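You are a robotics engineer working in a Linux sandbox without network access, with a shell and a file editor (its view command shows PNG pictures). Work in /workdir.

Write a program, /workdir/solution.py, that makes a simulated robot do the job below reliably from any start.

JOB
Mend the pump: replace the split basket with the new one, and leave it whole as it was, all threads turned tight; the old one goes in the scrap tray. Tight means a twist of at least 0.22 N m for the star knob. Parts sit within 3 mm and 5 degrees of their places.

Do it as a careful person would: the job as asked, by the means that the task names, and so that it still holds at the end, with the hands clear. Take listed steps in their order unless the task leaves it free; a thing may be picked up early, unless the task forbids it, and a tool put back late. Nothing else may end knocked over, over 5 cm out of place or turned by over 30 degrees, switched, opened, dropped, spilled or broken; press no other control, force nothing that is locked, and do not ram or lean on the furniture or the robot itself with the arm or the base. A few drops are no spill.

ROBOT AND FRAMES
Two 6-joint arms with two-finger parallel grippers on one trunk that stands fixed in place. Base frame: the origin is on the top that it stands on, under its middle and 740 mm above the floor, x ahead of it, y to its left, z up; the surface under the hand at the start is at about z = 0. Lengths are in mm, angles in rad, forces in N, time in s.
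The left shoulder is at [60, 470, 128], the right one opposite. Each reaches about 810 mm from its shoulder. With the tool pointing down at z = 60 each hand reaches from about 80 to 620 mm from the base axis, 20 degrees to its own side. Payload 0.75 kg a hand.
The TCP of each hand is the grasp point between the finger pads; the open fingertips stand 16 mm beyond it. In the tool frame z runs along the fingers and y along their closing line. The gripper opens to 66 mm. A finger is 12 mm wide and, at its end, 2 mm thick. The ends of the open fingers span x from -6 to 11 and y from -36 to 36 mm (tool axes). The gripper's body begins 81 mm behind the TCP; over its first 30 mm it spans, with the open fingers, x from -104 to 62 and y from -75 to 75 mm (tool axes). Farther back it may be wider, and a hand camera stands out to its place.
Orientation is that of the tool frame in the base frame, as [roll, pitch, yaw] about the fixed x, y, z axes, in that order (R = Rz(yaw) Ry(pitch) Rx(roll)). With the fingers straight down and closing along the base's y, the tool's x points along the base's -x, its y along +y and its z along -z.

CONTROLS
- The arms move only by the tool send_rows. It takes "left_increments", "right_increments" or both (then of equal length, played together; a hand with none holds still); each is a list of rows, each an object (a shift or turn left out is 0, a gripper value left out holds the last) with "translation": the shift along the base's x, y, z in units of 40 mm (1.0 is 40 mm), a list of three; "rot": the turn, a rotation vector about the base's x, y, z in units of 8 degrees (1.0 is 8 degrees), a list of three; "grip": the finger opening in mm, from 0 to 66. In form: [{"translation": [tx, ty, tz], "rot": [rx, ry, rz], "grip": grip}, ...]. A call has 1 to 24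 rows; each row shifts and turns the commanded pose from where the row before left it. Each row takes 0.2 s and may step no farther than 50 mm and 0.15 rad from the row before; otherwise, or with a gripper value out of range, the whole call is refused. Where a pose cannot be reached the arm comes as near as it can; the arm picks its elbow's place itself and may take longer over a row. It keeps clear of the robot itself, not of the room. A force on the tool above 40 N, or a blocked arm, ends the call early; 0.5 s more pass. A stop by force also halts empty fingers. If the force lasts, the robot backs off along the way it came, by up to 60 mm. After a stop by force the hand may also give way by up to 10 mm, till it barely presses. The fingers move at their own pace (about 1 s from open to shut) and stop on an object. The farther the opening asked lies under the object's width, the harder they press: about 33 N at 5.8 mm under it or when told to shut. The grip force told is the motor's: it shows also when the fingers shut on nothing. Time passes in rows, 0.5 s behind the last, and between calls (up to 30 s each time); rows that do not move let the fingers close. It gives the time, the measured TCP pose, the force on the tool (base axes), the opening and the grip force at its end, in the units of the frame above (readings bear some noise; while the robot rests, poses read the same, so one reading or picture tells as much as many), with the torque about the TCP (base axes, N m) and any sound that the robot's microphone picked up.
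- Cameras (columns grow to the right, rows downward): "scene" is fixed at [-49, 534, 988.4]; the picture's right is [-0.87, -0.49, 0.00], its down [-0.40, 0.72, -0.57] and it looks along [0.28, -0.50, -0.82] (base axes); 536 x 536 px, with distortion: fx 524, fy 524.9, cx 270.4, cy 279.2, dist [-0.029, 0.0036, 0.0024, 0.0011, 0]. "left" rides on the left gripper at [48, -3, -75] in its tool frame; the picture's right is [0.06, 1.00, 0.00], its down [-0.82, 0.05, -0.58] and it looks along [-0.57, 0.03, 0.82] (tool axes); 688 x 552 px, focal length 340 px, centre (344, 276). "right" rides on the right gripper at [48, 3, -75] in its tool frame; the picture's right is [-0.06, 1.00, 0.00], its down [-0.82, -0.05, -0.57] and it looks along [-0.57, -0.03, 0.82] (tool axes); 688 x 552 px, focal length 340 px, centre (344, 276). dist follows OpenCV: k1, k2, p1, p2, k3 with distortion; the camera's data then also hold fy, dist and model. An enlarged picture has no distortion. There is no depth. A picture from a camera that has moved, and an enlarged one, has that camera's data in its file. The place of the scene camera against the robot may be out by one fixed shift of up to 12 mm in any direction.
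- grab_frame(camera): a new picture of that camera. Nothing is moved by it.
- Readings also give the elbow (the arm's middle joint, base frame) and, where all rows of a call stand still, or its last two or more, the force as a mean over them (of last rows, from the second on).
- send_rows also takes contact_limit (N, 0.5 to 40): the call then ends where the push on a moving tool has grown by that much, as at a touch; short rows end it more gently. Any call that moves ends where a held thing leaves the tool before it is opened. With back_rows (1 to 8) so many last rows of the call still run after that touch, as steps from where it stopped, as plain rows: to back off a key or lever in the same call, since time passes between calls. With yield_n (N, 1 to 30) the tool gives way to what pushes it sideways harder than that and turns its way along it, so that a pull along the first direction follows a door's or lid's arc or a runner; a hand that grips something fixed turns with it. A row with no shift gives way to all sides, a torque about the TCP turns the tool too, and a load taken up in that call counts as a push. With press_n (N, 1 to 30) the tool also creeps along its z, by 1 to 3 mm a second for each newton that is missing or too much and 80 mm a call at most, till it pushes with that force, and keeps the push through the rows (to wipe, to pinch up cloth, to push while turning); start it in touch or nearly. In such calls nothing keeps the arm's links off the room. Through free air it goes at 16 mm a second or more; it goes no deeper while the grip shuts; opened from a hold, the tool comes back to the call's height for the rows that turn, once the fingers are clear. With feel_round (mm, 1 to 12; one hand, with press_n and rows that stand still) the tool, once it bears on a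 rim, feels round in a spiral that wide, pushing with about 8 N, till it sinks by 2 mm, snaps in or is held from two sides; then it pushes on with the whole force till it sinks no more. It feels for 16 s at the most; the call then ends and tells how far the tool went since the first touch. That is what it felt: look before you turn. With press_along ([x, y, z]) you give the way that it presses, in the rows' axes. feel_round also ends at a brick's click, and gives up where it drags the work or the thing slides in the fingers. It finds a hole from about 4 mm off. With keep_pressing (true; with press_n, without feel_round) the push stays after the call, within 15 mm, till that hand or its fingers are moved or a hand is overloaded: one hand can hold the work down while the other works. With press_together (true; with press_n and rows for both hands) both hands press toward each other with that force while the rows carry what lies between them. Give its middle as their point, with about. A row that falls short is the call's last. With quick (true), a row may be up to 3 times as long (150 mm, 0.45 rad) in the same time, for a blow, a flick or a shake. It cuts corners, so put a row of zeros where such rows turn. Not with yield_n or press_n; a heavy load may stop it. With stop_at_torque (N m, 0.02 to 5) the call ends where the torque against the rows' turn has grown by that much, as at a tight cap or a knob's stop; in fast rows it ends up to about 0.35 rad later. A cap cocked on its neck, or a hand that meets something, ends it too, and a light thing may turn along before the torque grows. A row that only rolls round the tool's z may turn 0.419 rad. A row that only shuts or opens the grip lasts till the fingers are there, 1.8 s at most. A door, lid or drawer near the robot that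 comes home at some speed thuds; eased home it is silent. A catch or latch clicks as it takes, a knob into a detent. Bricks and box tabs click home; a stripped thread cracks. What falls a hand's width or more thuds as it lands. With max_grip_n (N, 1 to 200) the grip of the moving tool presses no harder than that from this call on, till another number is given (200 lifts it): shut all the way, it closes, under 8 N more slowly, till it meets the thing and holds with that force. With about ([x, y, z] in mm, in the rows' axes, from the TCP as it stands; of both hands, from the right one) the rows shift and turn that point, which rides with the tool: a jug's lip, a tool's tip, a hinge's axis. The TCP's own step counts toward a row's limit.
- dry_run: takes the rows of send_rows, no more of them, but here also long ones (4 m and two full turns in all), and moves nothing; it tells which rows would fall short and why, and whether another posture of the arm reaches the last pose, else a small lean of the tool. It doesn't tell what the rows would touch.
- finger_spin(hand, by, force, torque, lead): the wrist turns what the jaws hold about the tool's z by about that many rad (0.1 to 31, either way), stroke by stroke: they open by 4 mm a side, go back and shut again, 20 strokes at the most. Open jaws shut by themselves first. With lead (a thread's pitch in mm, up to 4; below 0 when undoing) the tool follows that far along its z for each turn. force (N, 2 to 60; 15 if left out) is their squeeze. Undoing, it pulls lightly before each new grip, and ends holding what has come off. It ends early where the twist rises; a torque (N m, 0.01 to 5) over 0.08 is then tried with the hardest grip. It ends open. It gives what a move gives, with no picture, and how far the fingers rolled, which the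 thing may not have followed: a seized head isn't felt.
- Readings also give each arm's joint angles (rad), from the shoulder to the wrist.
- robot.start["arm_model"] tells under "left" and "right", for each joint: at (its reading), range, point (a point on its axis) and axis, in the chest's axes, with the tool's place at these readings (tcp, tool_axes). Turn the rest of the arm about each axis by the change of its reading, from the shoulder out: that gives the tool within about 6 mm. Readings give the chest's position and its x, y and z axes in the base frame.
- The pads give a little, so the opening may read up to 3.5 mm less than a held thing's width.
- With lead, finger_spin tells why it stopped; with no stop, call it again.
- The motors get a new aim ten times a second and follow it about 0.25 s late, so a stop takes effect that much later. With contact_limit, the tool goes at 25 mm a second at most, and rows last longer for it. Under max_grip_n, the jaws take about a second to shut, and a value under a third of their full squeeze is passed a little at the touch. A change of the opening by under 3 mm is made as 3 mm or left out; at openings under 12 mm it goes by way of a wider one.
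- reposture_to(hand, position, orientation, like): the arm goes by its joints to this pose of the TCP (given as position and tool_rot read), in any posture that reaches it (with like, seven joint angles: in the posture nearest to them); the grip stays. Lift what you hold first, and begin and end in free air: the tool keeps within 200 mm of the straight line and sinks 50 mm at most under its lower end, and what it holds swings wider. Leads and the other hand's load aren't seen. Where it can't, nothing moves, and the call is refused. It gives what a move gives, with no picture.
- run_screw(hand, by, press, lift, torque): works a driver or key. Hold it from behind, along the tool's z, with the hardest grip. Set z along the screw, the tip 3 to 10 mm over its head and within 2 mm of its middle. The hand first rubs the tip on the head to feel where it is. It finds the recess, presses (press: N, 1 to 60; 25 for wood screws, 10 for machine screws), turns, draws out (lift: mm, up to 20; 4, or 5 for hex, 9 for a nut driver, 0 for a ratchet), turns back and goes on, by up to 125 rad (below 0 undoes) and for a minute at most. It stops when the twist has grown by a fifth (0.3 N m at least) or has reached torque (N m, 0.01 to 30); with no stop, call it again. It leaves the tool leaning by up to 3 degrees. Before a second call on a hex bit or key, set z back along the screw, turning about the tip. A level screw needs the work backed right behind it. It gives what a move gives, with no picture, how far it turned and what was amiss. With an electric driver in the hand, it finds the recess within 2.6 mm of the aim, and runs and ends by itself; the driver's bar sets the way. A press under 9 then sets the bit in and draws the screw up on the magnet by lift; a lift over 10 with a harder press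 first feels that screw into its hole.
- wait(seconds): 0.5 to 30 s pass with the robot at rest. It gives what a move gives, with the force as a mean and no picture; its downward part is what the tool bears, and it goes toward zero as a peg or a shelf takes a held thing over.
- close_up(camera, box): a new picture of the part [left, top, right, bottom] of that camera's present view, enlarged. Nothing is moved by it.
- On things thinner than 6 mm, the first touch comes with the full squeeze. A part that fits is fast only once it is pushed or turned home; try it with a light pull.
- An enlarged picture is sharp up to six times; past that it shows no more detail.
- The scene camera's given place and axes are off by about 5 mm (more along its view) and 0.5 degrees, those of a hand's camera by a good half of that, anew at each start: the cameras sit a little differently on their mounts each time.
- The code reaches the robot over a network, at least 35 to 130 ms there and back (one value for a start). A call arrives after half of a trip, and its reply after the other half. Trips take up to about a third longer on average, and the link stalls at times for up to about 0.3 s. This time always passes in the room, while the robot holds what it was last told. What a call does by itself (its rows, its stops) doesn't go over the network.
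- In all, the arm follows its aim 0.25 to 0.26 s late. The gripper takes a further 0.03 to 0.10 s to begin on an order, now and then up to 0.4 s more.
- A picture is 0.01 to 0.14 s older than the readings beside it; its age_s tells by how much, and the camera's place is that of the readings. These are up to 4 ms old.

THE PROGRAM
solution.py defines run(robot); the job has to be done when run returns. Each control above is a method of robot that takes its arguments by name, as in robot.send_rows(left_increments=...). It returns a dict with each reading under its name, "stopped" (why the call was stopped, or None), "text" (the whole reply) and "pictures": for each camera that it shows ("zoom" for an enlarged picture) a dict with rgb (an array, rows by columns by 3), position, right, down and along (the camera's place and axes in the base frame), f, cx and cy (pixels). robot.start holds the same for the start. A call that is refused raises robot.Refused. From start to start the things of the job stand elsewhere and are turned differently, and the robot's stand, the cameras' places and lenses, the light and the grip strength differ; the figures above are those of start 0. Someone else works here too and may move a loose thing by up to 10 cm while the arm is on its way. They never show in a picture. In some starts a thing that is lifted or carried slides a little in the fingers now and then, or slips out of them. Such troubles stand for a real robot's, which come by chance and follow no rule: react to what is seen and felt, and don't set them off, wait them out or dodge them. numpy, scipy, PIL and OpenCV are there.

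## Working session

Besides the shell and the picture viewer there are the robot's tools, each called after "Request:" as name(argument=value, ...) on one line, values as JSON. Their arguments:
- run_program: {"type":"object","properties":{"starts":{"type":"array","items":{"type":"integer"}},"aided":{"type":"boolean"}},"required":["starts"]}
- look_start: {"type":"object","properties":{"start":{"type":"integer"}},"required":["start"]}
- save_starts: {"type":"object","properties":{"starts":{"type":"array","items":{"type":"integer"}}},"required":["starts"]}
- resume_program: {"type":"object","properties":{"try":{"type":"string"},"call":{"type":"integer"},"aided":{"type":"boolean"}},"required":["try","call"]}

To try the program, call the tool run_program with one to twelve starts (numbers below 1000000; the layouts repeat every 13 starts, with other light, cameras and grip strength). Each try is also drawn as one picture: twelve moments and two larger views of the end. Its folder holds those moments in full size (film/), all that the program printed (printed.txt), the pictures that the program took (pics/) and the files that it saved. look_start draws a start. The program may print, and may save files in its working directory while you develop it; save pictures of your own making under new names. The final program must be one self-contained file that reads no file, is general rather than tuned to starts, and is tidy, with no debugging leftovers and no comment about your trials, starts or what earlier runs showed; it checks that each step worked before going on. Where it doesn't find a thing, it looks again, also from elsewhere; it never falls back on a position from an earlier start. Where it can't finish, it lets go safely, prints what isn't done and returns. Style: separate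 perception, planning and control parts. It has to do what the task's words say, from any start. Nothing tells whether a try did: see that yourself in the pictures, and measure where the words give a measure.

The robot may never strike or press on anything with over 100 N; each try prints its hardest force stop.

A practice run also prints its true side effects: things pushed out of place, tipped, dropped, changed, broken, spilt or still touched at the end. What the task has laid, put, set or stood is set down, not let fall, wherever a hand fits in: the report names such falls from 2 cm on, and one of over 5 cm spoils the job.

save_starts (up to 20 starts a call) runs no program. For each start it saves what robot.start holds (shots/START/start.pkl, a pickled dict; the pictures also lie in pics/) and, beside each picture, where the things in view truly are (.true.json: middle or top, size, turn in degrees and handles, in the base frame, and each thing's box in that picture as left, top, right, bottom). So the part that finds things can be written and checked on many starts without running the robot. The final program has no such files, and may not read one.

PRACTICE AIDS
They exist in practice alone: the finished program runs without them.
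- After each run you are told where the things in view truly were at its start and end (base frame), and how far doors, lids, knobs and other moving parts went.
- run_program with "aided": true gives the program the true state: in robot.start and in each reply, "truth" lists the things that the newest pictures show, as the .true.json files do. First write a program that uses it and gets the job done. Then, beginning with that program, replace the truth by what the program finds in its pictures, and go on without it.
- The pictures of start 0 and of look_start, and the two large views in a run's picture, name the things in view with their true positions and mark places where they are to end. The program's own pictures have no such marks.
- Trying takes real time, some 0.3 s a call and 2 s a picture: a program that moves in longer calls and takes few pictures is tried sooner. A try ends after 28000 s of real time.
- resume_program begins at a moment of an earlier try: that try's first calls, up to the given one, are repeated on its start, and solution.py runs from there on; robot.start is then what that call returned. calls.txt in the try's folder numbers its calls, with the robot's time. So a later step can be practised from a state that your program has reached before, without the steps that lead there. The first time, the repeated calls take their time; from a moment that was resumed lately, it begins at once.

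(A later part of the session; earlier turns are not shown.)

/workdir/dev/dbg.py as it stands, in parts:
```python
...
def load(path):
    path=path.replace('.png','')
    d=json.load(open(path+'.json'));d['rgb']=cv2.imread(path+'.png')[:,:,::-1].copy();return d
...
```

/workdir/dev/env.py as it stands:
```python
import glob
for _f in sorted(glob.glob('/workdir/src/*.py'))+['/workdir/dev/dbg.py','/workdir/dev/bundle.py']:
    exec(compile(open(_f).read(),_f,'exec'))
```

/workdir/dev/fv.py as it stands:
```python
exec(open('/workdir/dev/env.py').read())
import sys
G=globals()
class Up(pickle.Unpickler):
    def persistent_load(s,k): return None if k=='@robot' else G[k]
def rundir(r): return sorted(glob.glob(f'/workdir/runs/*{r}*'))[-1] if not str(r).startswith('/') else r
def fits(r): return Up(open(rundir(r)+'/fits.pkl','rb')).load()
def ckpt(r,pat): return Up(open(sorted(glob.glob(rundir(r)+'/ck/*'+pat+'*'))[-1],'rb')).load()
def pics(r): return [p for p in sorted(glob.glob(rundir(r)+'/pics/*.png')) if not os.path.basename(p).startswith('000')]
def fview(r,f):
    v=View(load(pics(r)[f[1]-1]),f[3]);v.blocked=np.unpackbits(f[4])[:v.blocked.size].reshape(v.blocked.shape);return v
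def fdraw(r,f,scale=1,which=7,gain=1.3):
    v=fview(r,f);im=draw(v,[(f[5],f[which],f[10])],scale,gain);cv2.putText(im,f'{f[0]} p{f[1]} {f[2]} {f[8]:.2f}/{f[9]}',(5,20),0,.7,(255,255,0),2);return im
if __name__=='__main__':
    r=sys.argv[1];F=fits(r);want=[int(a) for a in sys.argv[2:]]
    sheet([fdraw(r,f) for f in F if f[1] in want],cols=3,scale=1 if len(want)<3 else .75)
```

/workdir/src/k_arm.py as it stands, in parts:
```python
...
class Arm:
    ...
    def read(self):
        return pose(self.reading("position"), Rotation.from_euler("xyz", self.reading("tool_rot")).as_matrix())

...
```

```bash
cd /workdir; for r in runs/026_*; do echo "== $r"; grep -E "DROP|LANDED|  X |!! " $r/notes.txt | grep -v "stopped in row" | sed -e 's/  */ /g' -e 's/pump \[[^]]*\]//' | cut -c1-150; done
```

```text
== runs/026_start26
 129 DROP star knob row 13 of 16 at [ 410.2 -224.9 66.8] v [0. 0. 0.]
 131 !! Mishap sweep the held thing left the tool
 143 LANDED star knob trail [ 420.8 -220.8 38.7]  ([408.0, -218.0, 15.0], -67.0, 0, [0.0, 29.0])
 188 DROP star knob row 9 of 30 at [324.8 182.3 342.3] v [ 82.6 127. -40. ]
 190 !! Mishap sweep the held thing left the tool
 201 LANDED star knob trail [371.7 270.2 262.6]  ([410.0, 208.0, 16.0], -175.0, 56, [-13.0, 46.0])
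 216 DROP clamp bar row 2 of 19 at [188.2 45. 301.8] v [-131. 93.8 14. ]
 218 !! Mishap sweep the held thing left the tool
 230 LANDED clamp bar trail [131.4 102.8 264.5]  ([149.0, 233.0, 13.0], 114.0, 90, [0.0, 26.0])
 256 LANDED strainer lid trail [266.3 -4.8 227.3]  ([256.0, -8.0, 184.0], -106.0, 0, [158.0, 209.0])
 331 !! Failure find_pump the pump is nowhere to be seen
== runs/026_start27
 92 DROP star knob row 12 of 17 at [204.6 291.4 84. ] v [ -14. 17.9 -120.4]
 94 !! Mishap sweep the held thing left the tool
 106 LANDED star knob trail [197.8 300.5 36.9]  ([241.0, 399.0, 15.0], -61.0, 180, [0.0, 29.0])
 146 DROP star knob row 1 of 26 at [122.2 124.9 323.9] v [86.3 72.4 76. ]
 148 !! Mishap sweep the held thing left the tool
 159 LANDED star knob trail [166.1 171.7 325.5]  None
 172 DROP clamp bar row 17 of 24 at [435.2 389.2 95.8] v [ 3.8 107.2 -78.7]
 174 !! Mishap sweep the held thing left the tool
 186 LANDED clamp bar trail [421.5 440.4 39. ]  ([431.0, 357.0, 7.0], -5.0, 0, [0.0, 14.0])
 199 DROP strainer lid row 12 of 20 at [365.1 214. 183. ] v [ 32. 46.4 -86.3]
 201 !! Mishap sweep the held thing left the tool
 213 LANDED strainer lid trail [360.7 217. 60.3]  ([363.0, 212.0, 26.0], -91.0, 0, [0.0, 51.0])
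 232 DROP split basket row 0 of 23 at [181. 89.8 338. ] v [ 16.3 -30.1 71.3]
 234 !! Mishap sweep the held thing left the tool
 245 LANDED split basket trail [181.2 97.5 279.5]  ([182.0, 99.0, 117.0], -92.0, 0, [53.0, 180.0])
 260 DROP new basket row 1 of 22 at [ 337.1 -294.7 193.1] v [-79.8 89. 22.8]
 262 !! Mishap sweep the held thing left the tool
 274 LANDED new basket trail [ 256.8 -243.5 81.5]  ([282.0, -397.0, 46.0], -68.0, 82, [-29.0, 121.0])
== runs/026_start28
 133 DROP star knob row 2 of 22 at [ 488.2 -217.3 310.2] v [ 99.3 -108.7 -0.2]
 135 !! Mishap sweep the held thing left the tool
 147 LANDED star knob trail [ 520.4 -250.1 245.5]  None
 253 DROP star knob row 7 of 24 at [ 374.3 -158.4 330.2] v [ 63.3 -66.8 -77.7]
 255 !! Mishap sweep the held thing left the tool
 267 LANDED star knob trail [ 416.3 -215.6 226.3]  None
 284 DROP clamp bar row 12 of 25 at [ 544.9 -160.7 218.4] v [ 58.7 -10.8 -109. ]
 286 !! Mishap sweep the held thing left the tool
 298 LANDED clamp bar trail [ 577.3 -162.4 122. ]  None
 313 DROP strainer lid row 15 of 24 at [ 614.4 -301.6 168.7] v [ 22.7 -121.6 -101.5]
 315 !! Mishap sweep the held thing left the tool
 327 LANDED strainer lid trail [ 623.5 -351.1 63.4]  None
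 344 DROP split basket row 6 of 20 at [379.5 18.3 367.7] v [ -62. 32.7 -105.7]
 346 !! Mishap sweep the held thing left the tool
 357 LANDED split basket trail [331.3 77. 188.1]  None
 370 DROP new basket row 3 of 19 at [ 313.9 -306.8 259.8] v [ 59.7 94.9 111.2]
 372 !! Mishap sweep the held thing left the tool
 383 LANDED new basket trail [ 334.8 -240.1 208.5]  None
== runs/026_start29
 80 DROP star knob row 23 of 26 at [ 403.3 -487.6 65.1] v [0. 0. 0.]
 83 !! Mishap sweep the held thing left the tool
 95 LANDED star knob trail [ 401.2 -480.4 38. ]  ([482.0, -535.0, 15.0], 159.0, 180, [0.0, 29.0])
 134 DROP star knob row 11 of 25 at [ 346. -245.8 201.1] v [ 79.3 -150.9 -80.6]
 136 !! Mishap sweep the held thing left the tool
 148 LANDED star knob trail [ 363.3 -338.7 116.9]  ([334.0, -212.0, 16.0], -54.0, 56, [-13.0, 46.0])
 166 DROP clamp bar row 19 of 26 at [418.3 327.7 105.6] v [ -5. 100.7 -69.8]
 168 !! Mishap sweep the held thing left the tool
 180 LANDED clamp bar trail [401.6 381.6 41.7]  ([421.0, 305.0, 7.0], 36.0, 0, [0.0, 14.0])
 194 DROP strainer lid row 12 of 23 at [ 347.2 -228.4 231.9] v [ 78.9 -110.2 -126.7]
 196 !! Mishap sweep the held thing left the tool
 208 LANDED strainer lid trail [ 365.4 -293.2 101.4]  ([317.0, -206.0, 38.0], -133.0, 15, [-9.0, 84.0])
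 225 DROP split basket row 2 of 19 at [209.5 35.7 385.6] v [ -3.4 131.2 82.1]
 227 !! Mishap sweep the held thing left the tool
 239 LANDED split basket trail [222.9 63.3 247.2]  ([209.0, -39.0, 117.0], -106.0, 0, [53.0, 180.0])
 253 DROP new basket row 4 of 21 at [392.4 -73.1 299.4] v [-99.1 67.7 134.3]
 255 !! Mishap sweep the held thing left the tool
 266 LANDED new basket trail [355. -3.9 240.7]  ([518.0, -162.0, 46.0], -121.0, 82, [-32.0, 123.0])
== runs/026_start30
 117 DROP star knob row 9 of 23 at [ 123.7 -124.9 292.6] v [-135.5 -34. -104.4]
 119 !! Mishap sweep the held thing left the tool
 129 LANDED star knob trail [ 71.6 -151.9 205.1]  ([-2474.0, -1534.0, -720.0], -53.0, 90, [-747.0, -693.0])
 167 DROP star knob row 2 of 29 at [ 190.7 -113.4 347.2] v [ 84.1 -93.2 87.2]
 169 !! Mishap sweep the held thing left the tool
 180 LANDED star knob trail [ 237.6 -136.2 319.8]  ([-21.0, -283.0, 15.0], -144.0, 0, [0.0, 29.0])
 193 DROP clamp bar row 10 of 26 at [ 413.1 -166. 265.7] v [113.8 -61.8 -79.8]
 195 !! Mishap sweep the held thing left the tool
 207 LANDED clamp bar trail [ 487.5 -221.2 185.3]  ([422.0, -202.0, 7.0], -3.0, 0, [0.0, 14.0])
 222 DROP strainer lid row 18 of 21 at [437.6 -60.4 99.7] v [0. 0. 0.]
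 224 !! Mishap sweep the held thing left the tool
 236 LANDED strainer lid trail [440.3 -60.5 44.3]  ([437.0, -50.0, 26.0], -102.0, 0, [0.0, 51.0])
 254 DROP split basket row 15 of 19 at [400.8 190.1 201.6] v [ 26.3 65. -64.9]
 256 !! Mishap sweep the held thing left the tool
 268 LANDED split basket trail [406. 182.6 69.5]  ([366.0, 233.0, 65.0], 11.0, 62, [-27.0, 156.0])
 282 DROP new basket row 19 of 46 at [ 320.1 -279.9 358.5] v [-18.9 51.1 11.6]
 284 !! Mishap sweep the held thing left the tool
 295 LANDED new basket trail [ 300.5 -252.7 239.7]  ([682.0, -551.0, 46.0], 12.0, 82, [-21.0, 113.0])
== runs/026_start31
 128 DROP star knob row 15 of 26 at [ 548.4 -281.1 146.3] v [ 66. -128. -73.]
 130 !! Mishap sweep the held thing left the tool
 142 LANDED star knob trail [ 574.5 -355.4 75.6]  ([539.0, -263.0, 15.0], -115.0, 0, [0.0, 29.0])
 185 DROP star knob row 10 of 32 at [302.5 -7.9 289.5] v [107.6 -8. 2.9]
 187 !! Mishap sweep the held thing left the tool
 200 LANDED star knob trail [360.5 -4.4 259.9]  ([430.0, 239.0, 20.0], 55.0, 56, [-9.0, 50.0])
 214 DROP clamp bar row 2 of 30 at [233.6 -77.3 332.7] v [ 86.3 -94.5 85.9]
 216 !! Mishap sweep the held thing left the tool
 227 LANDED clamp bar trail [ 274.7 -103.4 309.9]  None
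 242 DROP strainer lid row 4 of 22 at [282.5 -36.5 393.1] v [ 73.4 -13.8 60.4]
 244 !! Mishap sweep the held thing left the tool
 255 LANDED strainer lid trail [342.9 -36.6 273.9]  None
 272 DROP split basket row 1 of 20 at [190.5 21.9 359.1] v [ 4.1 108.1 75.8]
 274 !! Mishap sweep the held thing left the tool
 285 LANDED split basket trail [186.4 73.1 263. ]  None
 300 DROP new basket row 26 of 38 at [202.7 -30.3 451.9] v [-53.8 11.9 37.8]
 303 !! Mishap sweep the held thing left the tool
 314 LANDED new basket trail [200.3 27.1 331.2]  None
== runs/026_start32
 133 DROP star knob row 13 of 19 at [468.3 -46.3 93.9] v [-91.6 91.4 -90. ]
 135 !! Mishap sweep the held thing left the tool
 147 LANDED star knob trail [440.3 -20.1 37.3]  ([549.0, -60.0, 23.0], 127.0, 128, [-7.0, 54.0])
 187 DROP star knob row 5 of 16 at [ 104.2 -117.5 266.9] v [ 7.3 62.1 -163.2]
 189 !! Mishap sweep the held thing left the tool
 201 LANDED star knob trail [ 102.3 -100.8 143.1]  ([549.0, -60.0, 23.0], 127.0, 128, [-7.0, 54.0])
 216 DROP clamp bar row 6 of 24 at [ 302.3 -162. 333.5] v [ 84.6 -62.6 -46.7]
 218 !! Mishap sweep the held thing left the tool
 230 LANDED clamp bar trail [ 360.3 -221.1 258.6]  ([285.0, -143.0, 181.0], 5.0, 0, [174.0, 188.0])
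 244 DROP strainer lid row 17 of 20 at [136.5 118.9 102.9] v [0. 0. 0.]
 246 !! Mishap sweep the held thing left the tool
 259 LANDED strainer lid trail [139. 121.2 43.2]  ([144.0, 113.0, 26.0], -97.0, 0, [0.0, 51.0])
 276 DROP split basket row 9 of 18 at [345.1 104.6 313.1] v [ 102. 67.5 -130.6]
 278 !! Mishap sweep the held thing left the tool
 290 LANDED split basket trail [392.5 159. 98.2]  ([247.0, 223.0, 45.0], 65.0, 82, [-24.0, 113.0])
 304 DROP new basket row 3 of 42 at [ 338.2 -471.1 286.1] v [-15.6 -7.3 88.8]
 306 !! Mishap sweep the held thing left the tool
 318 LANDED new basket trail [ 343.4 -441.2 156. ]  ([497.0, -396.0, 46.0], -68.0, 82, [-29.0, 120.0])
== runs/026_start33
 116 DROP star knob row 16 of 19 at [134. 127. 79.1] v [0. 0. 0.]
 118 !! Mishap sweep the held thing left the tool
 131 LANDED star knob trail [141.6 120.4 41.8]  ([140.0, 122.0, 15.0], 24.0, 0, [0.0, 29.0])
 170 DROP star knob row 14 of 27 at [ 197.6 -244. 168.7] v [ 16.5 -12.4 -110.7]
 172 !! Mishap sweep the held thing left the tool
 184 LANDED star knob trail [ 200.3 -264.8 109.1]  ([165.0, -316.0, 15.0], 61.0, 180, [0.0, 29.0])
 199 DROP clamp bar row 16 of 28 at [ 547.9 -264.1 182.1] v [ 107. -118.4 -90.7]
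 201 !! Mishap sweep the held thing left the tool
 213 LANDED clamp bar trail [ 585.6 -344.6 104. ]  ([526.0, -247.0, 7.0], 24.0, 0, [0.0, 14.0])
 226 DROP strainer lid row 10 of 23 at [ 52.6 -173.1 356.5] v [ -1. 46.5 -102.1]
 228 !! Mishap sweep the held thing left the tool
 240 LANDED strainer lid trail [ 56.8 -158.4 208.6]  ([63.0, -188.0, 26.0], -16.0, 0, [0.0, 51.0])
 256 DROP split basket row 15 of 20 at [404.2 172.8 218.4] v [ -4.4 94.3 -68.9]
 258 !! Mishap sweep the held thing left the tool
 271 LANDED split basket trail [402.5 182.5 68.5]  ([469.0, -90.0, 46.0], 20.0, 82, [-15.0, 106.0])
 283 DROP new basket row 2 of 32 at [ 382.1 -441.2 267.3] v [-12. -0.8 135.4]
 285 !! Mishap sweep the held thing left the tool
 297 LANDED new basket trail [ 384.6 -427.2 159.4]  ([377.0, -447.0, 64.0], 79.0, 0, [0.0, 127.0])
== runs/026_start34
 116 DROP star knob row 5 of 25 at [179.6 59.2 349.8] v [-153.2 74.2 41.4]
 118 !! Mishap sweep the held thing left the tool
 130 LANDED star knob trail [122.8 96.7 335.8]  ([108.0, -149.0, 16.0], 170.0, 56, [-13.0, 46.0])
 168 !! Mishap look the star knob is not where it was
== runs/026_start35
 74 DROP star knob row 11 of 17 at [227.1 263.4 108.1] v [ 2.6 -4.6 -137.1]
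 76 !! Mishap sweep the held thing left the tool
 88 LANDED star knob trail [220.4 260.8 37.8]  None
 136 DROP star knob row 20 of 25 at [288.6 434.9 82.1] v [-41.3 65.1 -60.3]
 138 !! Mishap sweep the held thing left the tool
 150 LANDED star knob trail [280. 439.8 41.6]  None
 163 DROP clamp bar row 0 of 25 at [204.4 99.9 293.1] v [64.7 60.1 96.8]
 165 !! Mishap sweep the held thing left the tool
 176 LANDED clamp bar trail [246.6 140.2 307.4]  None
 186 !! Mishap clasp the fingers missed the strainer lid
== runs/026_start36
 80 DROP star knob row 8 of 21 at [ 451.9 -214.4 197.2] v [ 62.8 -134.8 -76.1]
 82 !! Mishap sweep the held thing left the tool
 94 LANDED star knob trail [ 469.4 -270.1 117.1]  ([368.0, -418.0, 17.0], 108.0, 59, [-8.0, 42.0])
 134 DROP star knob row 16 of 23 at [410.4 -60.3 142. ] v [ -4.1 -4.7 -176.2]
 136 !! Mishap sweep the held thing left the tool
 147 LANDED star knob trail [400.3 -61.6 34.8]  ([694.0, 48.0, 17.0], -40.0, 172, [-2.0, 35.0])
 161 DROP clamp bar row 0 of 21 at [226.3 -78.5 283.3] v [87.8 26.8 34.3]
 163 !! Mishap sweep the held thing left the tool
 174 LANDED clamp bar trail [292.2 -73.9 305.9]  ([204.0, -84.0, 216.0], 27.0, 0, [209.0, 223.0])
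 185 !! Mishap clasp the fingers missed the strainer lid
== runs/026_start38
 73 DROP star knob row 0 of 18 at [253.1 169.5 299.2] v [ 6.9 109.7 24.6]
 75 !! Mishap sweep the held thing left the tool
 87 LANDED star knob trail [254.3 241.9 259.3]  ([253.0, 143.0, 245.0], -46.0, 0, [230.0, 259.0])
 125 DROP star knob row 7 of 24 at [206.1 196.3 306.9] v [ 98.4 8. -92.1]
 127 !! Mishap sweep the held thing left the tool
 139 LANDED star knob trail [281.6 221. 204.2]  ([253.0, 143.0, 245.0], -46.0, 0, [230.0, 259.0])
 153 DROP clamp bar row 12 of 23 at [380.9 212. 165.2] v [ 68.3 32.4 -106.5]
 155 !! Mishap sweep the held thing left the tool
 167 LANDED clamp bar trail [403.2 203.4 101.6]  ([360.0, 162.0, 7.0], -4.0, 180, [0.0, 14.0])
 181 DROP strainer lid row 6 of 26 at [199.7 234.3 349.6] v [ 77.4 -1.2 -51.2]
 183 !! Mishap sweep the held thing left the tool
 194 LANDED strainer lid trail [261.3 243.2 257.2]  ([281.0, 392.0, 38.0], 29.0, 16, [-11.0, 87.0])
 209 DROP split basket row 8 of 21 at [248.5 221.4 340.4] v [125.3 -6.3 -71.5]
 211 !! Mishap sweep the held thing left the tool
 223 LANDED split basket trail [339.6 233.4 165.4]  ([278.0, 270.0, 64.0], -59.0, 0, [0.0, 127.0])
 236 DROP new basket row 21 of 29 at [ 56.1 -128.3 298.7] v [ -0.5 22.1 -122.8]
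 239 !! Mishap sweep the held thing left the tool
 251 LANDED new basket trail [ 56.8 -137. 78. ]  ([5.0, -232.0, 46.0], 133.0, 82, [-30.0, 122.0])
```

```bash
cd /workdir; awk '$1>=130' runs/026_start34/notes.txt | cut -c1-200; awk '$1>=236 && $1<=246' runs/026_start26/notes.txt | cut -c1-200; grep -h "comes_off" runs/026_*/notes.txt | awk '{print $3}' | sort | uniq -c
```

```text
 130  SEEN right pic 29 {'name': 'star knob', 'centre': [108.0, -149.0, 16.0], 'size': [40.0, 40.0, 29.0], 'yaw': 170.0, 'tilt': 56, 'foot_top_z': [-13.0, 46.0]}
 130  LANDED star knob trail [122.8  96.7 335.8] pump [269.5   8.4   0.  -89.1   0. ] ([108.0, -149.0, 16.0], 170.0, 56, [-13.0, 46.0])
 130  ===== star knob table
 131   plan right tilt 6 cost 19 None
 131   # find pump
 132    swept right 1 p [237.8 -65.2 358.6] [-0.2 -1.8 -0.3  0.   0.   0.2] F [-0.5, -2.0, -0.5] tw 0.04 w 65.9 0.0
 133     match right (1.5, 0.5) 0.90/340 [ 0.6  0.  -0.2 -0.  -0.3  0.2] pic 31
 133    ->  [269.3   8.4   0.  -89.    0. ] err [ 9.2  2.6 -1.7 -0.4  0.5  1.4]
 133   pump [269.3   8.4   0.  -89.    0. ] true [([261.0, 3.0, 184.0], -90.0, 0)] [([261.0, -70.0, 117.0], -90.0, 0)]
 133   plan right tilt 6 cost 19 None
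 133   # take right
 133    # reach right
 135      swept right 1 p [182.9   1.6 286.5] [-1.4 -1.3  2.7  0.2  0.   0.1] F [-1.8, -5.4, -4.7] tw -0.04 w 56.0 0.0
 136       match right (1.5, 0.5) 0.91/255 [-0.9  1.2 -1.9  0.   0.3  0.1] pic 32
 136      ->  [269.3   8.8   0.  -89.    0. ] err [ 8.9  1.9 -0.9 -0.4  0.7  1.3]
 136      fit part 0.93/88 [ 0.   0.  -0.1 -0.   0.  -0.2] pic 32
 136     star knob believed [185.3   7.4 236.4 -89.2   0. ] true [([177.0, 3.0, 237.0], -90.0, 0), ([108.0, -149.0, 16.0], 170.0, 56)]
 136     settled p [182.3   1.1 287.9] [-1.9 -2.3  4.1  0.2 -0.2 -0. ] F [-1.8, -5.4, -4.7] tw -0.04 w 56.0 0.0
 138     settled p [184.6   6.5 249.6] [-0.6 -0.5  0.7 -0.3  0.1 -0.1] F [0.4, -1.8, -1.4] tw 0.02 w 56.0 0.0
 138    # unscrew swing 1.13
 140     settled p [184.6   7.5 248.9] [-0.2  0.2 -0.   0.3 -0.2  0. ] F [-0.8, 0.6, 1.8] tw 0.01 w 56.0 0.1
 142     stroke -1.13 -> 2.27 False z223.4 p [185.6   7.  249.1] [-0.  -0.1 -0.3  0.1  0.2  0. ] F [0.9, 3.5, 4.5] tw 0.00 w 38.2 18.6
 144     settled p [184.1   6.4 248.8] [-0.6 -0.9 -0.6 -0.  -0.2  0.4] F [-1.0, -5.4, -3.0] tw -0.01 w 55.2 0.0
 146     stroke -1.13 -> 2.26 False z223.8 p [186.    7.  246.6] [ 0.4 -0.1 -3.2 -0.2  0.2 -0. ] F [0.4, 1.7, 3.0] tw 0.03 w 39.1 8.3
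 147      WATCH strainer lid [261.   3. 184.] -> [253.   1. 184.] -88.0 0
 147      WATCH clamp bar [261.   3. 216.] -> [253.   0. 216.] 2.0 0
 147      WATCH star knob [177.   3. 237.] -> [169.  -3. 238.] 171.0 0
 147      WATCH split basket [261.   3. 117.] -> [253.   1. 117.] -88.0 0
 149     settled p [184.3   7.8 247.7] [-0.5  0.5 -2.1 -0.1  0.   0.1] F [1.1, 4.2, 2.1] tw -0.05 w 56.0 0.1
 151     stroke -1.13 -> 2.28 False z224.3 p [175.4   7.6 246.7] [-10.2   0.5  -3.5  -0.3   0.7  -0. ] F [-6.4, -3.3, -0.2] tw -0.07 w 36.4 8.0
 156     settled p [186.2   7.3 248.9] [ 1.4 -0.  -1.4 -0.3 -0.1  0. ] F [-1.2, -2.5, -2.5] tw -0.02 w 55.4 0.2
 157       WATCH star knob [169.  -3. 238.] -> [175.  -2. 243.] 108.0 2
 158     stroke -1.13 -> 2.29 False z224.8 p [173.6  10.2 253.6] [-12.1   3.1   2.9   0.7   0.7   0. ] F [-7.2, 1.3, 1.4] tw -0.13 w 37.0 7.7
 163     settled p [187.    8.7 247.3] [ 2.2  1.4 -3.4 -0.2 -0.2 -0.2] F [0.2, 7.6, 2.9] tw -0.04 w 55.0 0.0
 165     stroke -1.13 -> 2.29 False z225.2 p [172.6  10.  253.3] [-13.1   2.9   2.2   1.    0.8   0. ] F [-7.5, -0.3, 0.7] tw -0.12 w 35.1 6.6
 166      WATCH pool pump [261. -70. 117.] -> [254. -73. 117.] -87.0 0
 168      fit part 0.23/80 [-0.6 -2.1  0.5  0.   0.   4.9] pic 33
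 168      !! Mishap look the star knob is not where it was
 168  END t 502.0 real 589
 236      swept right 1 p [261.4 -15.5 246.1] [ 0.7  0.1  3.3 -0.2  0.1 -0.1] F [0.4, -0.2, -1.3] tw 0.01 w 51.5 0.1
 237       match right (1.5, 0.5) 0.90/221 [ 1.7  0.3 -0.  -0.2 -0.1 -0.3] pic 48
 237      ->  [ 266.4   -3.9    0.  -100.1    0. ] err [9.1 4.  1.9 1.  0.9 2. ]
 237      fit part 0.87/118 [ 0.1 -0.  -0.1  0.  -0.1  0. ] pic 48
 237     strainer lid believed [ 266.4   -3.9  183.4 -100.1    0.1] true [([255.0, -8.0, 184.0], -102.0, 0)]
 237     settled p [260.8 -16.1 246.1] [-0.6 -0.9  3.5 -0.1  0.1  0. ] F [0.4, -0.2, -1.3] tw 0.01 w 51.5 0.1
 239     settled p [266.4  -4.7 210.5] [ 0.1 -0.5  0.7 -0.1  0.1 -0.1] F [-0.4, -1.5, -1.7] tw 0.02 w 51.5 0.2
 240    clasp p [266.1  -4.8 210.6]  F [-0.1, -1.2, -0.1] tw -0.02 w 34.6 32.5
 244         REPLY send_rows ['stopped in row 7 (right hand): the held thing left the tool; the commanded pose is now the measured one']
 244      !! Mishap send stopped in row 7 (right hand): the held thing left the tool; the commanded pose is now the measured one
      1 False
     23 True
```

```bash
cd /workdir; grep -n WATCH runs/026_start34/notes.txt | cut -c1-150; cat > /tmp/t5.py <<'E'
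exec(open('/workdir/dev/fv.py').read().split("if __name__")[0])
L=pickle.load(open(rundir('026_start34')+'/log.pkl','rb'))
last=None
for n,name,k,rep in L:
    tr=rep.get('truth');tr=tr['things'] if isinstance(tr,dict) else tr or []
    d=[(t['name'][:9],t['centre'],t['yaw'],t.get('tilt')) for t in tr if 'centre' in t and t['name'] in('pool pump','scrap tray','strainer lid')]
    if 139<=n<=152 or (d!=last and d):
        s='right' if 'right_increments' in k else 'left'
        print(n,name,s,len(k.get(s+'_increments',[])),rep.get('t'),rep.get(s+'_position'),rep.get(s+'_gripper_width'),rep.get(s+'_force'),d)
    last=d or last
E
python /tmp/t5.py | cut -c1-260
```

```text
1:   1    WATCH star knob [177.   3. 237.] -> [345.   3. 237.] -90.0 0
100:  96       WATCH star knob [345.   3. 237.] -> [345.   3. 244.] -88.0 0
118: 114       WATCH star knob [345.   3. 244.] -> [347.   2. 268.] 37.0 1
123: 117    WATCH new basket [  76. -212.   64.] -> [  72. -217.   64.] 13.0 0
124: 117    WATCH scrap tray [250. 235.  18.] -> [251. 250.  18.] -97.0 0
127: 123   WATCH star knob [177.   3. 237.] -> [ 108. -149.   16.] 170.0 56
158: 147      WATCH strainer lid [261.   3. 184.] -> [253.   1. 184.] -88.0 0
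159: 147      WATCH clamp bar [261.   3. 216.] -> [253.   0. 216.] 2.0 0
160: 147      WATCH star knob [177.   3. 237.] -> [169.  -3. 238.] 171.0 0
161: 147      WATCH split basket [261.   3. 117.] -> [253.   1. 117.] -88.0 0
165: 157       WATCH star knob [169.  -3. 238.] -> [175.  -2. 243.] 108.0 2
169: 166      WATCH pool pump [261. -70. 117.] -> [254. -73. 117.] -87.0 0
1 reposture_to left 0 0.9 [300.3, 469.5, 325.7] 65.9 [1.5, 0.6, -1.1] [('pool pump', [261.0, -70.0, 117.0], -90.0, 0), ('strainer ', [261.0, 3.0, 184.0], -90.0, 0), ('scrap tra', [250.0, 235.0, 18.0], -90.0, 0)]
117 send_rows left 9 374.6 [115.1, 99.2, 355.2] 58.2 [0.7, -4.8, 3.6] [('pool pump', [261.0, -70.0, 117.0], -90.0, 0), ('strainer ', [261.0, 3.0, 184.0], -90.0, 0), ('scrap tra', [251.0, 250.0, 18.0], -97.0, 0)]
139 send_rows right 15 414.9 [173.4, 4.4, 255.6] 56.0 [-0.9, -6.1, -3.2] [('pool pump', [261.0, -70.0, 117.0], -90.0, 0), ('strainer ', [261.0, 3.0, 184.0], -90.0, 0), ('scrap tra', [251.0, 250.0, 18.0], -97.0, 0)]
140 send_rows right 5 416.5 [175.8, 5.8, 250.0] 56.0 [-0.8, 0.6, 1.8] [('pool pump', [261.0, -70.0, 117.0], -90.0, 0), ('strainer ', [261.0, 3.0, 184.0], -90.0, 0), ('scrap tra', [251.0, 250.0, 18.0], -97.0, 0)]
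141 send_rows right 24 422.5 [176.8, 4.9, 249.8] 38.2 [-2.0, -5.2, -0.9] [('pool pump', [261.0, -70.0, 117.0], -90.0, 0), ('strainer ', [261.0, 3.0, 184.0], -90.0, 0), ('scrap tra', [251.0, 250.0, 18.0], -97.0, 0)]
142 send_rows right 2 423.5 [176.8, 5.0, 249.8] 38.2 [0.9, 3.5, 4.5] [('pool pump', [261.0, -70.0, 117.0], -90.0, 0), ('strainer ', [261.0, 3.0, 184.0], -90.0, 0), ('scrap tra', [251.0, 250.0, 18.0], -97.0, 0)]
143 send_rows right 24 429.5 [175.6, 5.8, 248.5] 55.2 [-1.5, -6.4, -3.0] [('pool pump', [261.0, -70.0, 117.0], -90.0, 0), ('strainer ', [261.0, 3.0, 184.0], -90.0, 0), ('scrap tra', [251.0, 250.0, 18.0], -97.0, 0)]
144 send_rows right 2 430.5 [175.4, 4.7, 249.9] 55.2 [-1.0, -5.4, -3.0] [('pool pump', [261.0, -70.0, 117.0], -90.0, 0), ('strainer ', [261.0, 3.0, 184.0], -90.0, 0), ('scrap tra', [251.0, 250.0, 18.0], -97.0, 0)]
145 send_rows right 24 437.1 [177.2, 5.0, 247.2] 39.1 [-2.6, -5.9, -0.1] [('pool pump', [261.0, -70.0, 117.0], -90.0, 0), ('strainer ', [261.0, 3.0, 184.0], -90.0, 0), ('scrap tra', [251.0, 250.0, 18.0], -97.0, 0)]
146 send_rows right 2 438.2 [177.2, 5.0, 247.3] 39.1 [0.4, 1.7, 3.0] [('pool pump', [261.0, -70.0, 117.0], -90.0, 0), ('strainer ', [261.0, 3.0, 184.0], -90.0, 0), ('scrap tra', [251.0, 250.0, 18.0], -97.0, 0)]
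147 send_rows right 24 444.6 [175.2, 5.4, 245.6] 56.0 [-0.8, -2.6, -1.3] [('pool pump', [256.0, -72.0, 117.0], -88.0, 0), ('strainer ', [253.0, 1.0, 184.0], -88.0, 0), ('scrap tra', [251.0, 250.0, 18.0], -97.0, 0)]
148 send_rows right 2 445.6 [175.3, 5.5, 246.4] 56.0 [2.2, 2.7, 2.5] [('pool pump', [256.0, -72.0, 117.0], -88.0, 0), ('strainer ', [253.0, 1.0, 184.0], -88.0, 0), ('scrap tra', [251.0, 250.0, 18.0], -97.0, 0)]
149 send_rows right 5 447.2 [175.5, 6.1, 248.8] 56.0 [1.1, 4.2, 2.1] [('pool pump', [256.0, -72.0, 117.0], -88.0, 0), ('strainer ', [253.0, 1.0, 184.0], -88.0, 0), ('scrap tra', [251.0, 250.0, 18.0], -97.0, 0)]
150 send_rows right 24 454.2 [166.5, 5.5, 247.3] 36.4 [-8.1, -11.0, -0.3] [('pool pump', [258.0, -72.0, 118.0], -88.0, 1), ('strainer ', [256.0, 1.0, 184.0], -88.0, 1), ('scrap tra', [251.0, 250.0, 18.0], -97.0, 0)]
151 send_rows right 2 455.2 [166.6, 5.6, 247.4] 36.4 [-6.4, -3.3, -0.2] [('pool pump', [258.0, -72.0, 118.0], -88.0, 1), ('strainer ', [256.0, 1.0, 184.0], -88.0, 1), ('scrap tra', [251.0, 250.0, 18.0], -97.0, 0)]
152 send_rows right 24 460.9 [183.7, 13.0, 247.6] 55.4 [-0.2, -6.9, -3.7] [('pool pump', [256.0, -72.0, 117.0], -88.0, 0), ('strainer ', [253.0, 1.0, 184.0], -88.0, 0), ('scrap tra', [251.0, 250.0, 18.0], -97.0, 0)]
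157 send_rows right 24 473.9 [164.5, 8.2, 254.1] 37.1 [-9.4, -3.5, 4.1] [('pool pump', [259.0, -72.0, 118.0], -88.0, 1), ('strainer ', [257.0, 1.0, 185.0], -88.0, 1), ('scrap tra', [251.0, 250.0, 18.0], -97.0, 0)]
158 send_rows right 2 474.9 [164.7, 8.2, 254.3] 37.0 [-7.2, 1.3, 1.4] [('pool pump', [259.0, -72.0, 118.0], -88.0, 2), ('strainer ', [258.0, 1.0, 185.0], -88.0, 2), ('scrap tra', [251.0, 250.0, 18.0], -97.0, 0)]
159 send_rows right 24 480.5 [186.2, 13.5, 255.3] 55.0 [-1.5, -6.5, -2.3] [('pool pump', [256.0, -72.0, 117.0], -88.0, 0), ('strainer ', [253.0, 1.0, 184.0], -88.0, 0), ('scrap tra', [251.0, 250.0, 18.0], -97.0, 0)]
164 send_rows right 24 494.4 [164.0, 8.0, 254.3] 35.1 [-9.4, -4.6, 0.4] [('pool pump', [259.0, -73.0, 119.0], -87.0, 3), ('strainer ', [257.0, 0.0, 186.0], -87.0, 3), ('scrap tra', [251.0, 250.0, 18.0], -97.0, 0)]
165 send_rows right 2 495.4 [163.7, 8.0, 254.0] 35.1 [-7.5, -0.3, 0.7] [('pool pump', [259.0, -73.0, 119.0], -87.0, 2), ('strainer ', [257.0, 0.0, 186.0], -87.0, 2), ('scrap tra', [251.0, 250.0, 18.0], -97.0, 0)]
166 send_rows right 24 501.0 [185.6, 14.2, 255.4] 55.2 [-0.7, -7.7, -3.1] [('pool pump', [254.0, -73.0, 117.0], -87.0, 0), ('strainer ', [249.0, 0.0, 184.0], -87.0, 0), ('scrap tra', [251.0, 250.0, 18.0], -97.0, 0)]
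```

```bash
cd /workdir; wc -l src/*.py; ls runs | tail -30
```

```text
    90 src/a_geom.py
   150 src/b_shape.py
    76 src/c_parts.py
   210 src/d_view.py
    34 src/e_hand.py
   138 src/e_scan.py
    53 src/f_error.py
    55 src/f_world.py
    89 src/g_kin.py
   313 src/h_plan.py
   286 src/k_arm.py
   388 src/m_hand.py
   158 src/n_scout.py
   136 src/z_main.py
  2176 total
021_start15
021_start21
021_start24
022_start21
023_start21
024_start21
025_start26
025_start27
025_start28
025_start29
025_start30
025_start31
025_start32
025_start33
025_start34
025_start35
025_start36
025_start38
026_start26
026_start27
026_start28
026_start29
026_start30
026_start31
026_start32
026_start33
026_start34
026_start35
026_start36
026_start38
```

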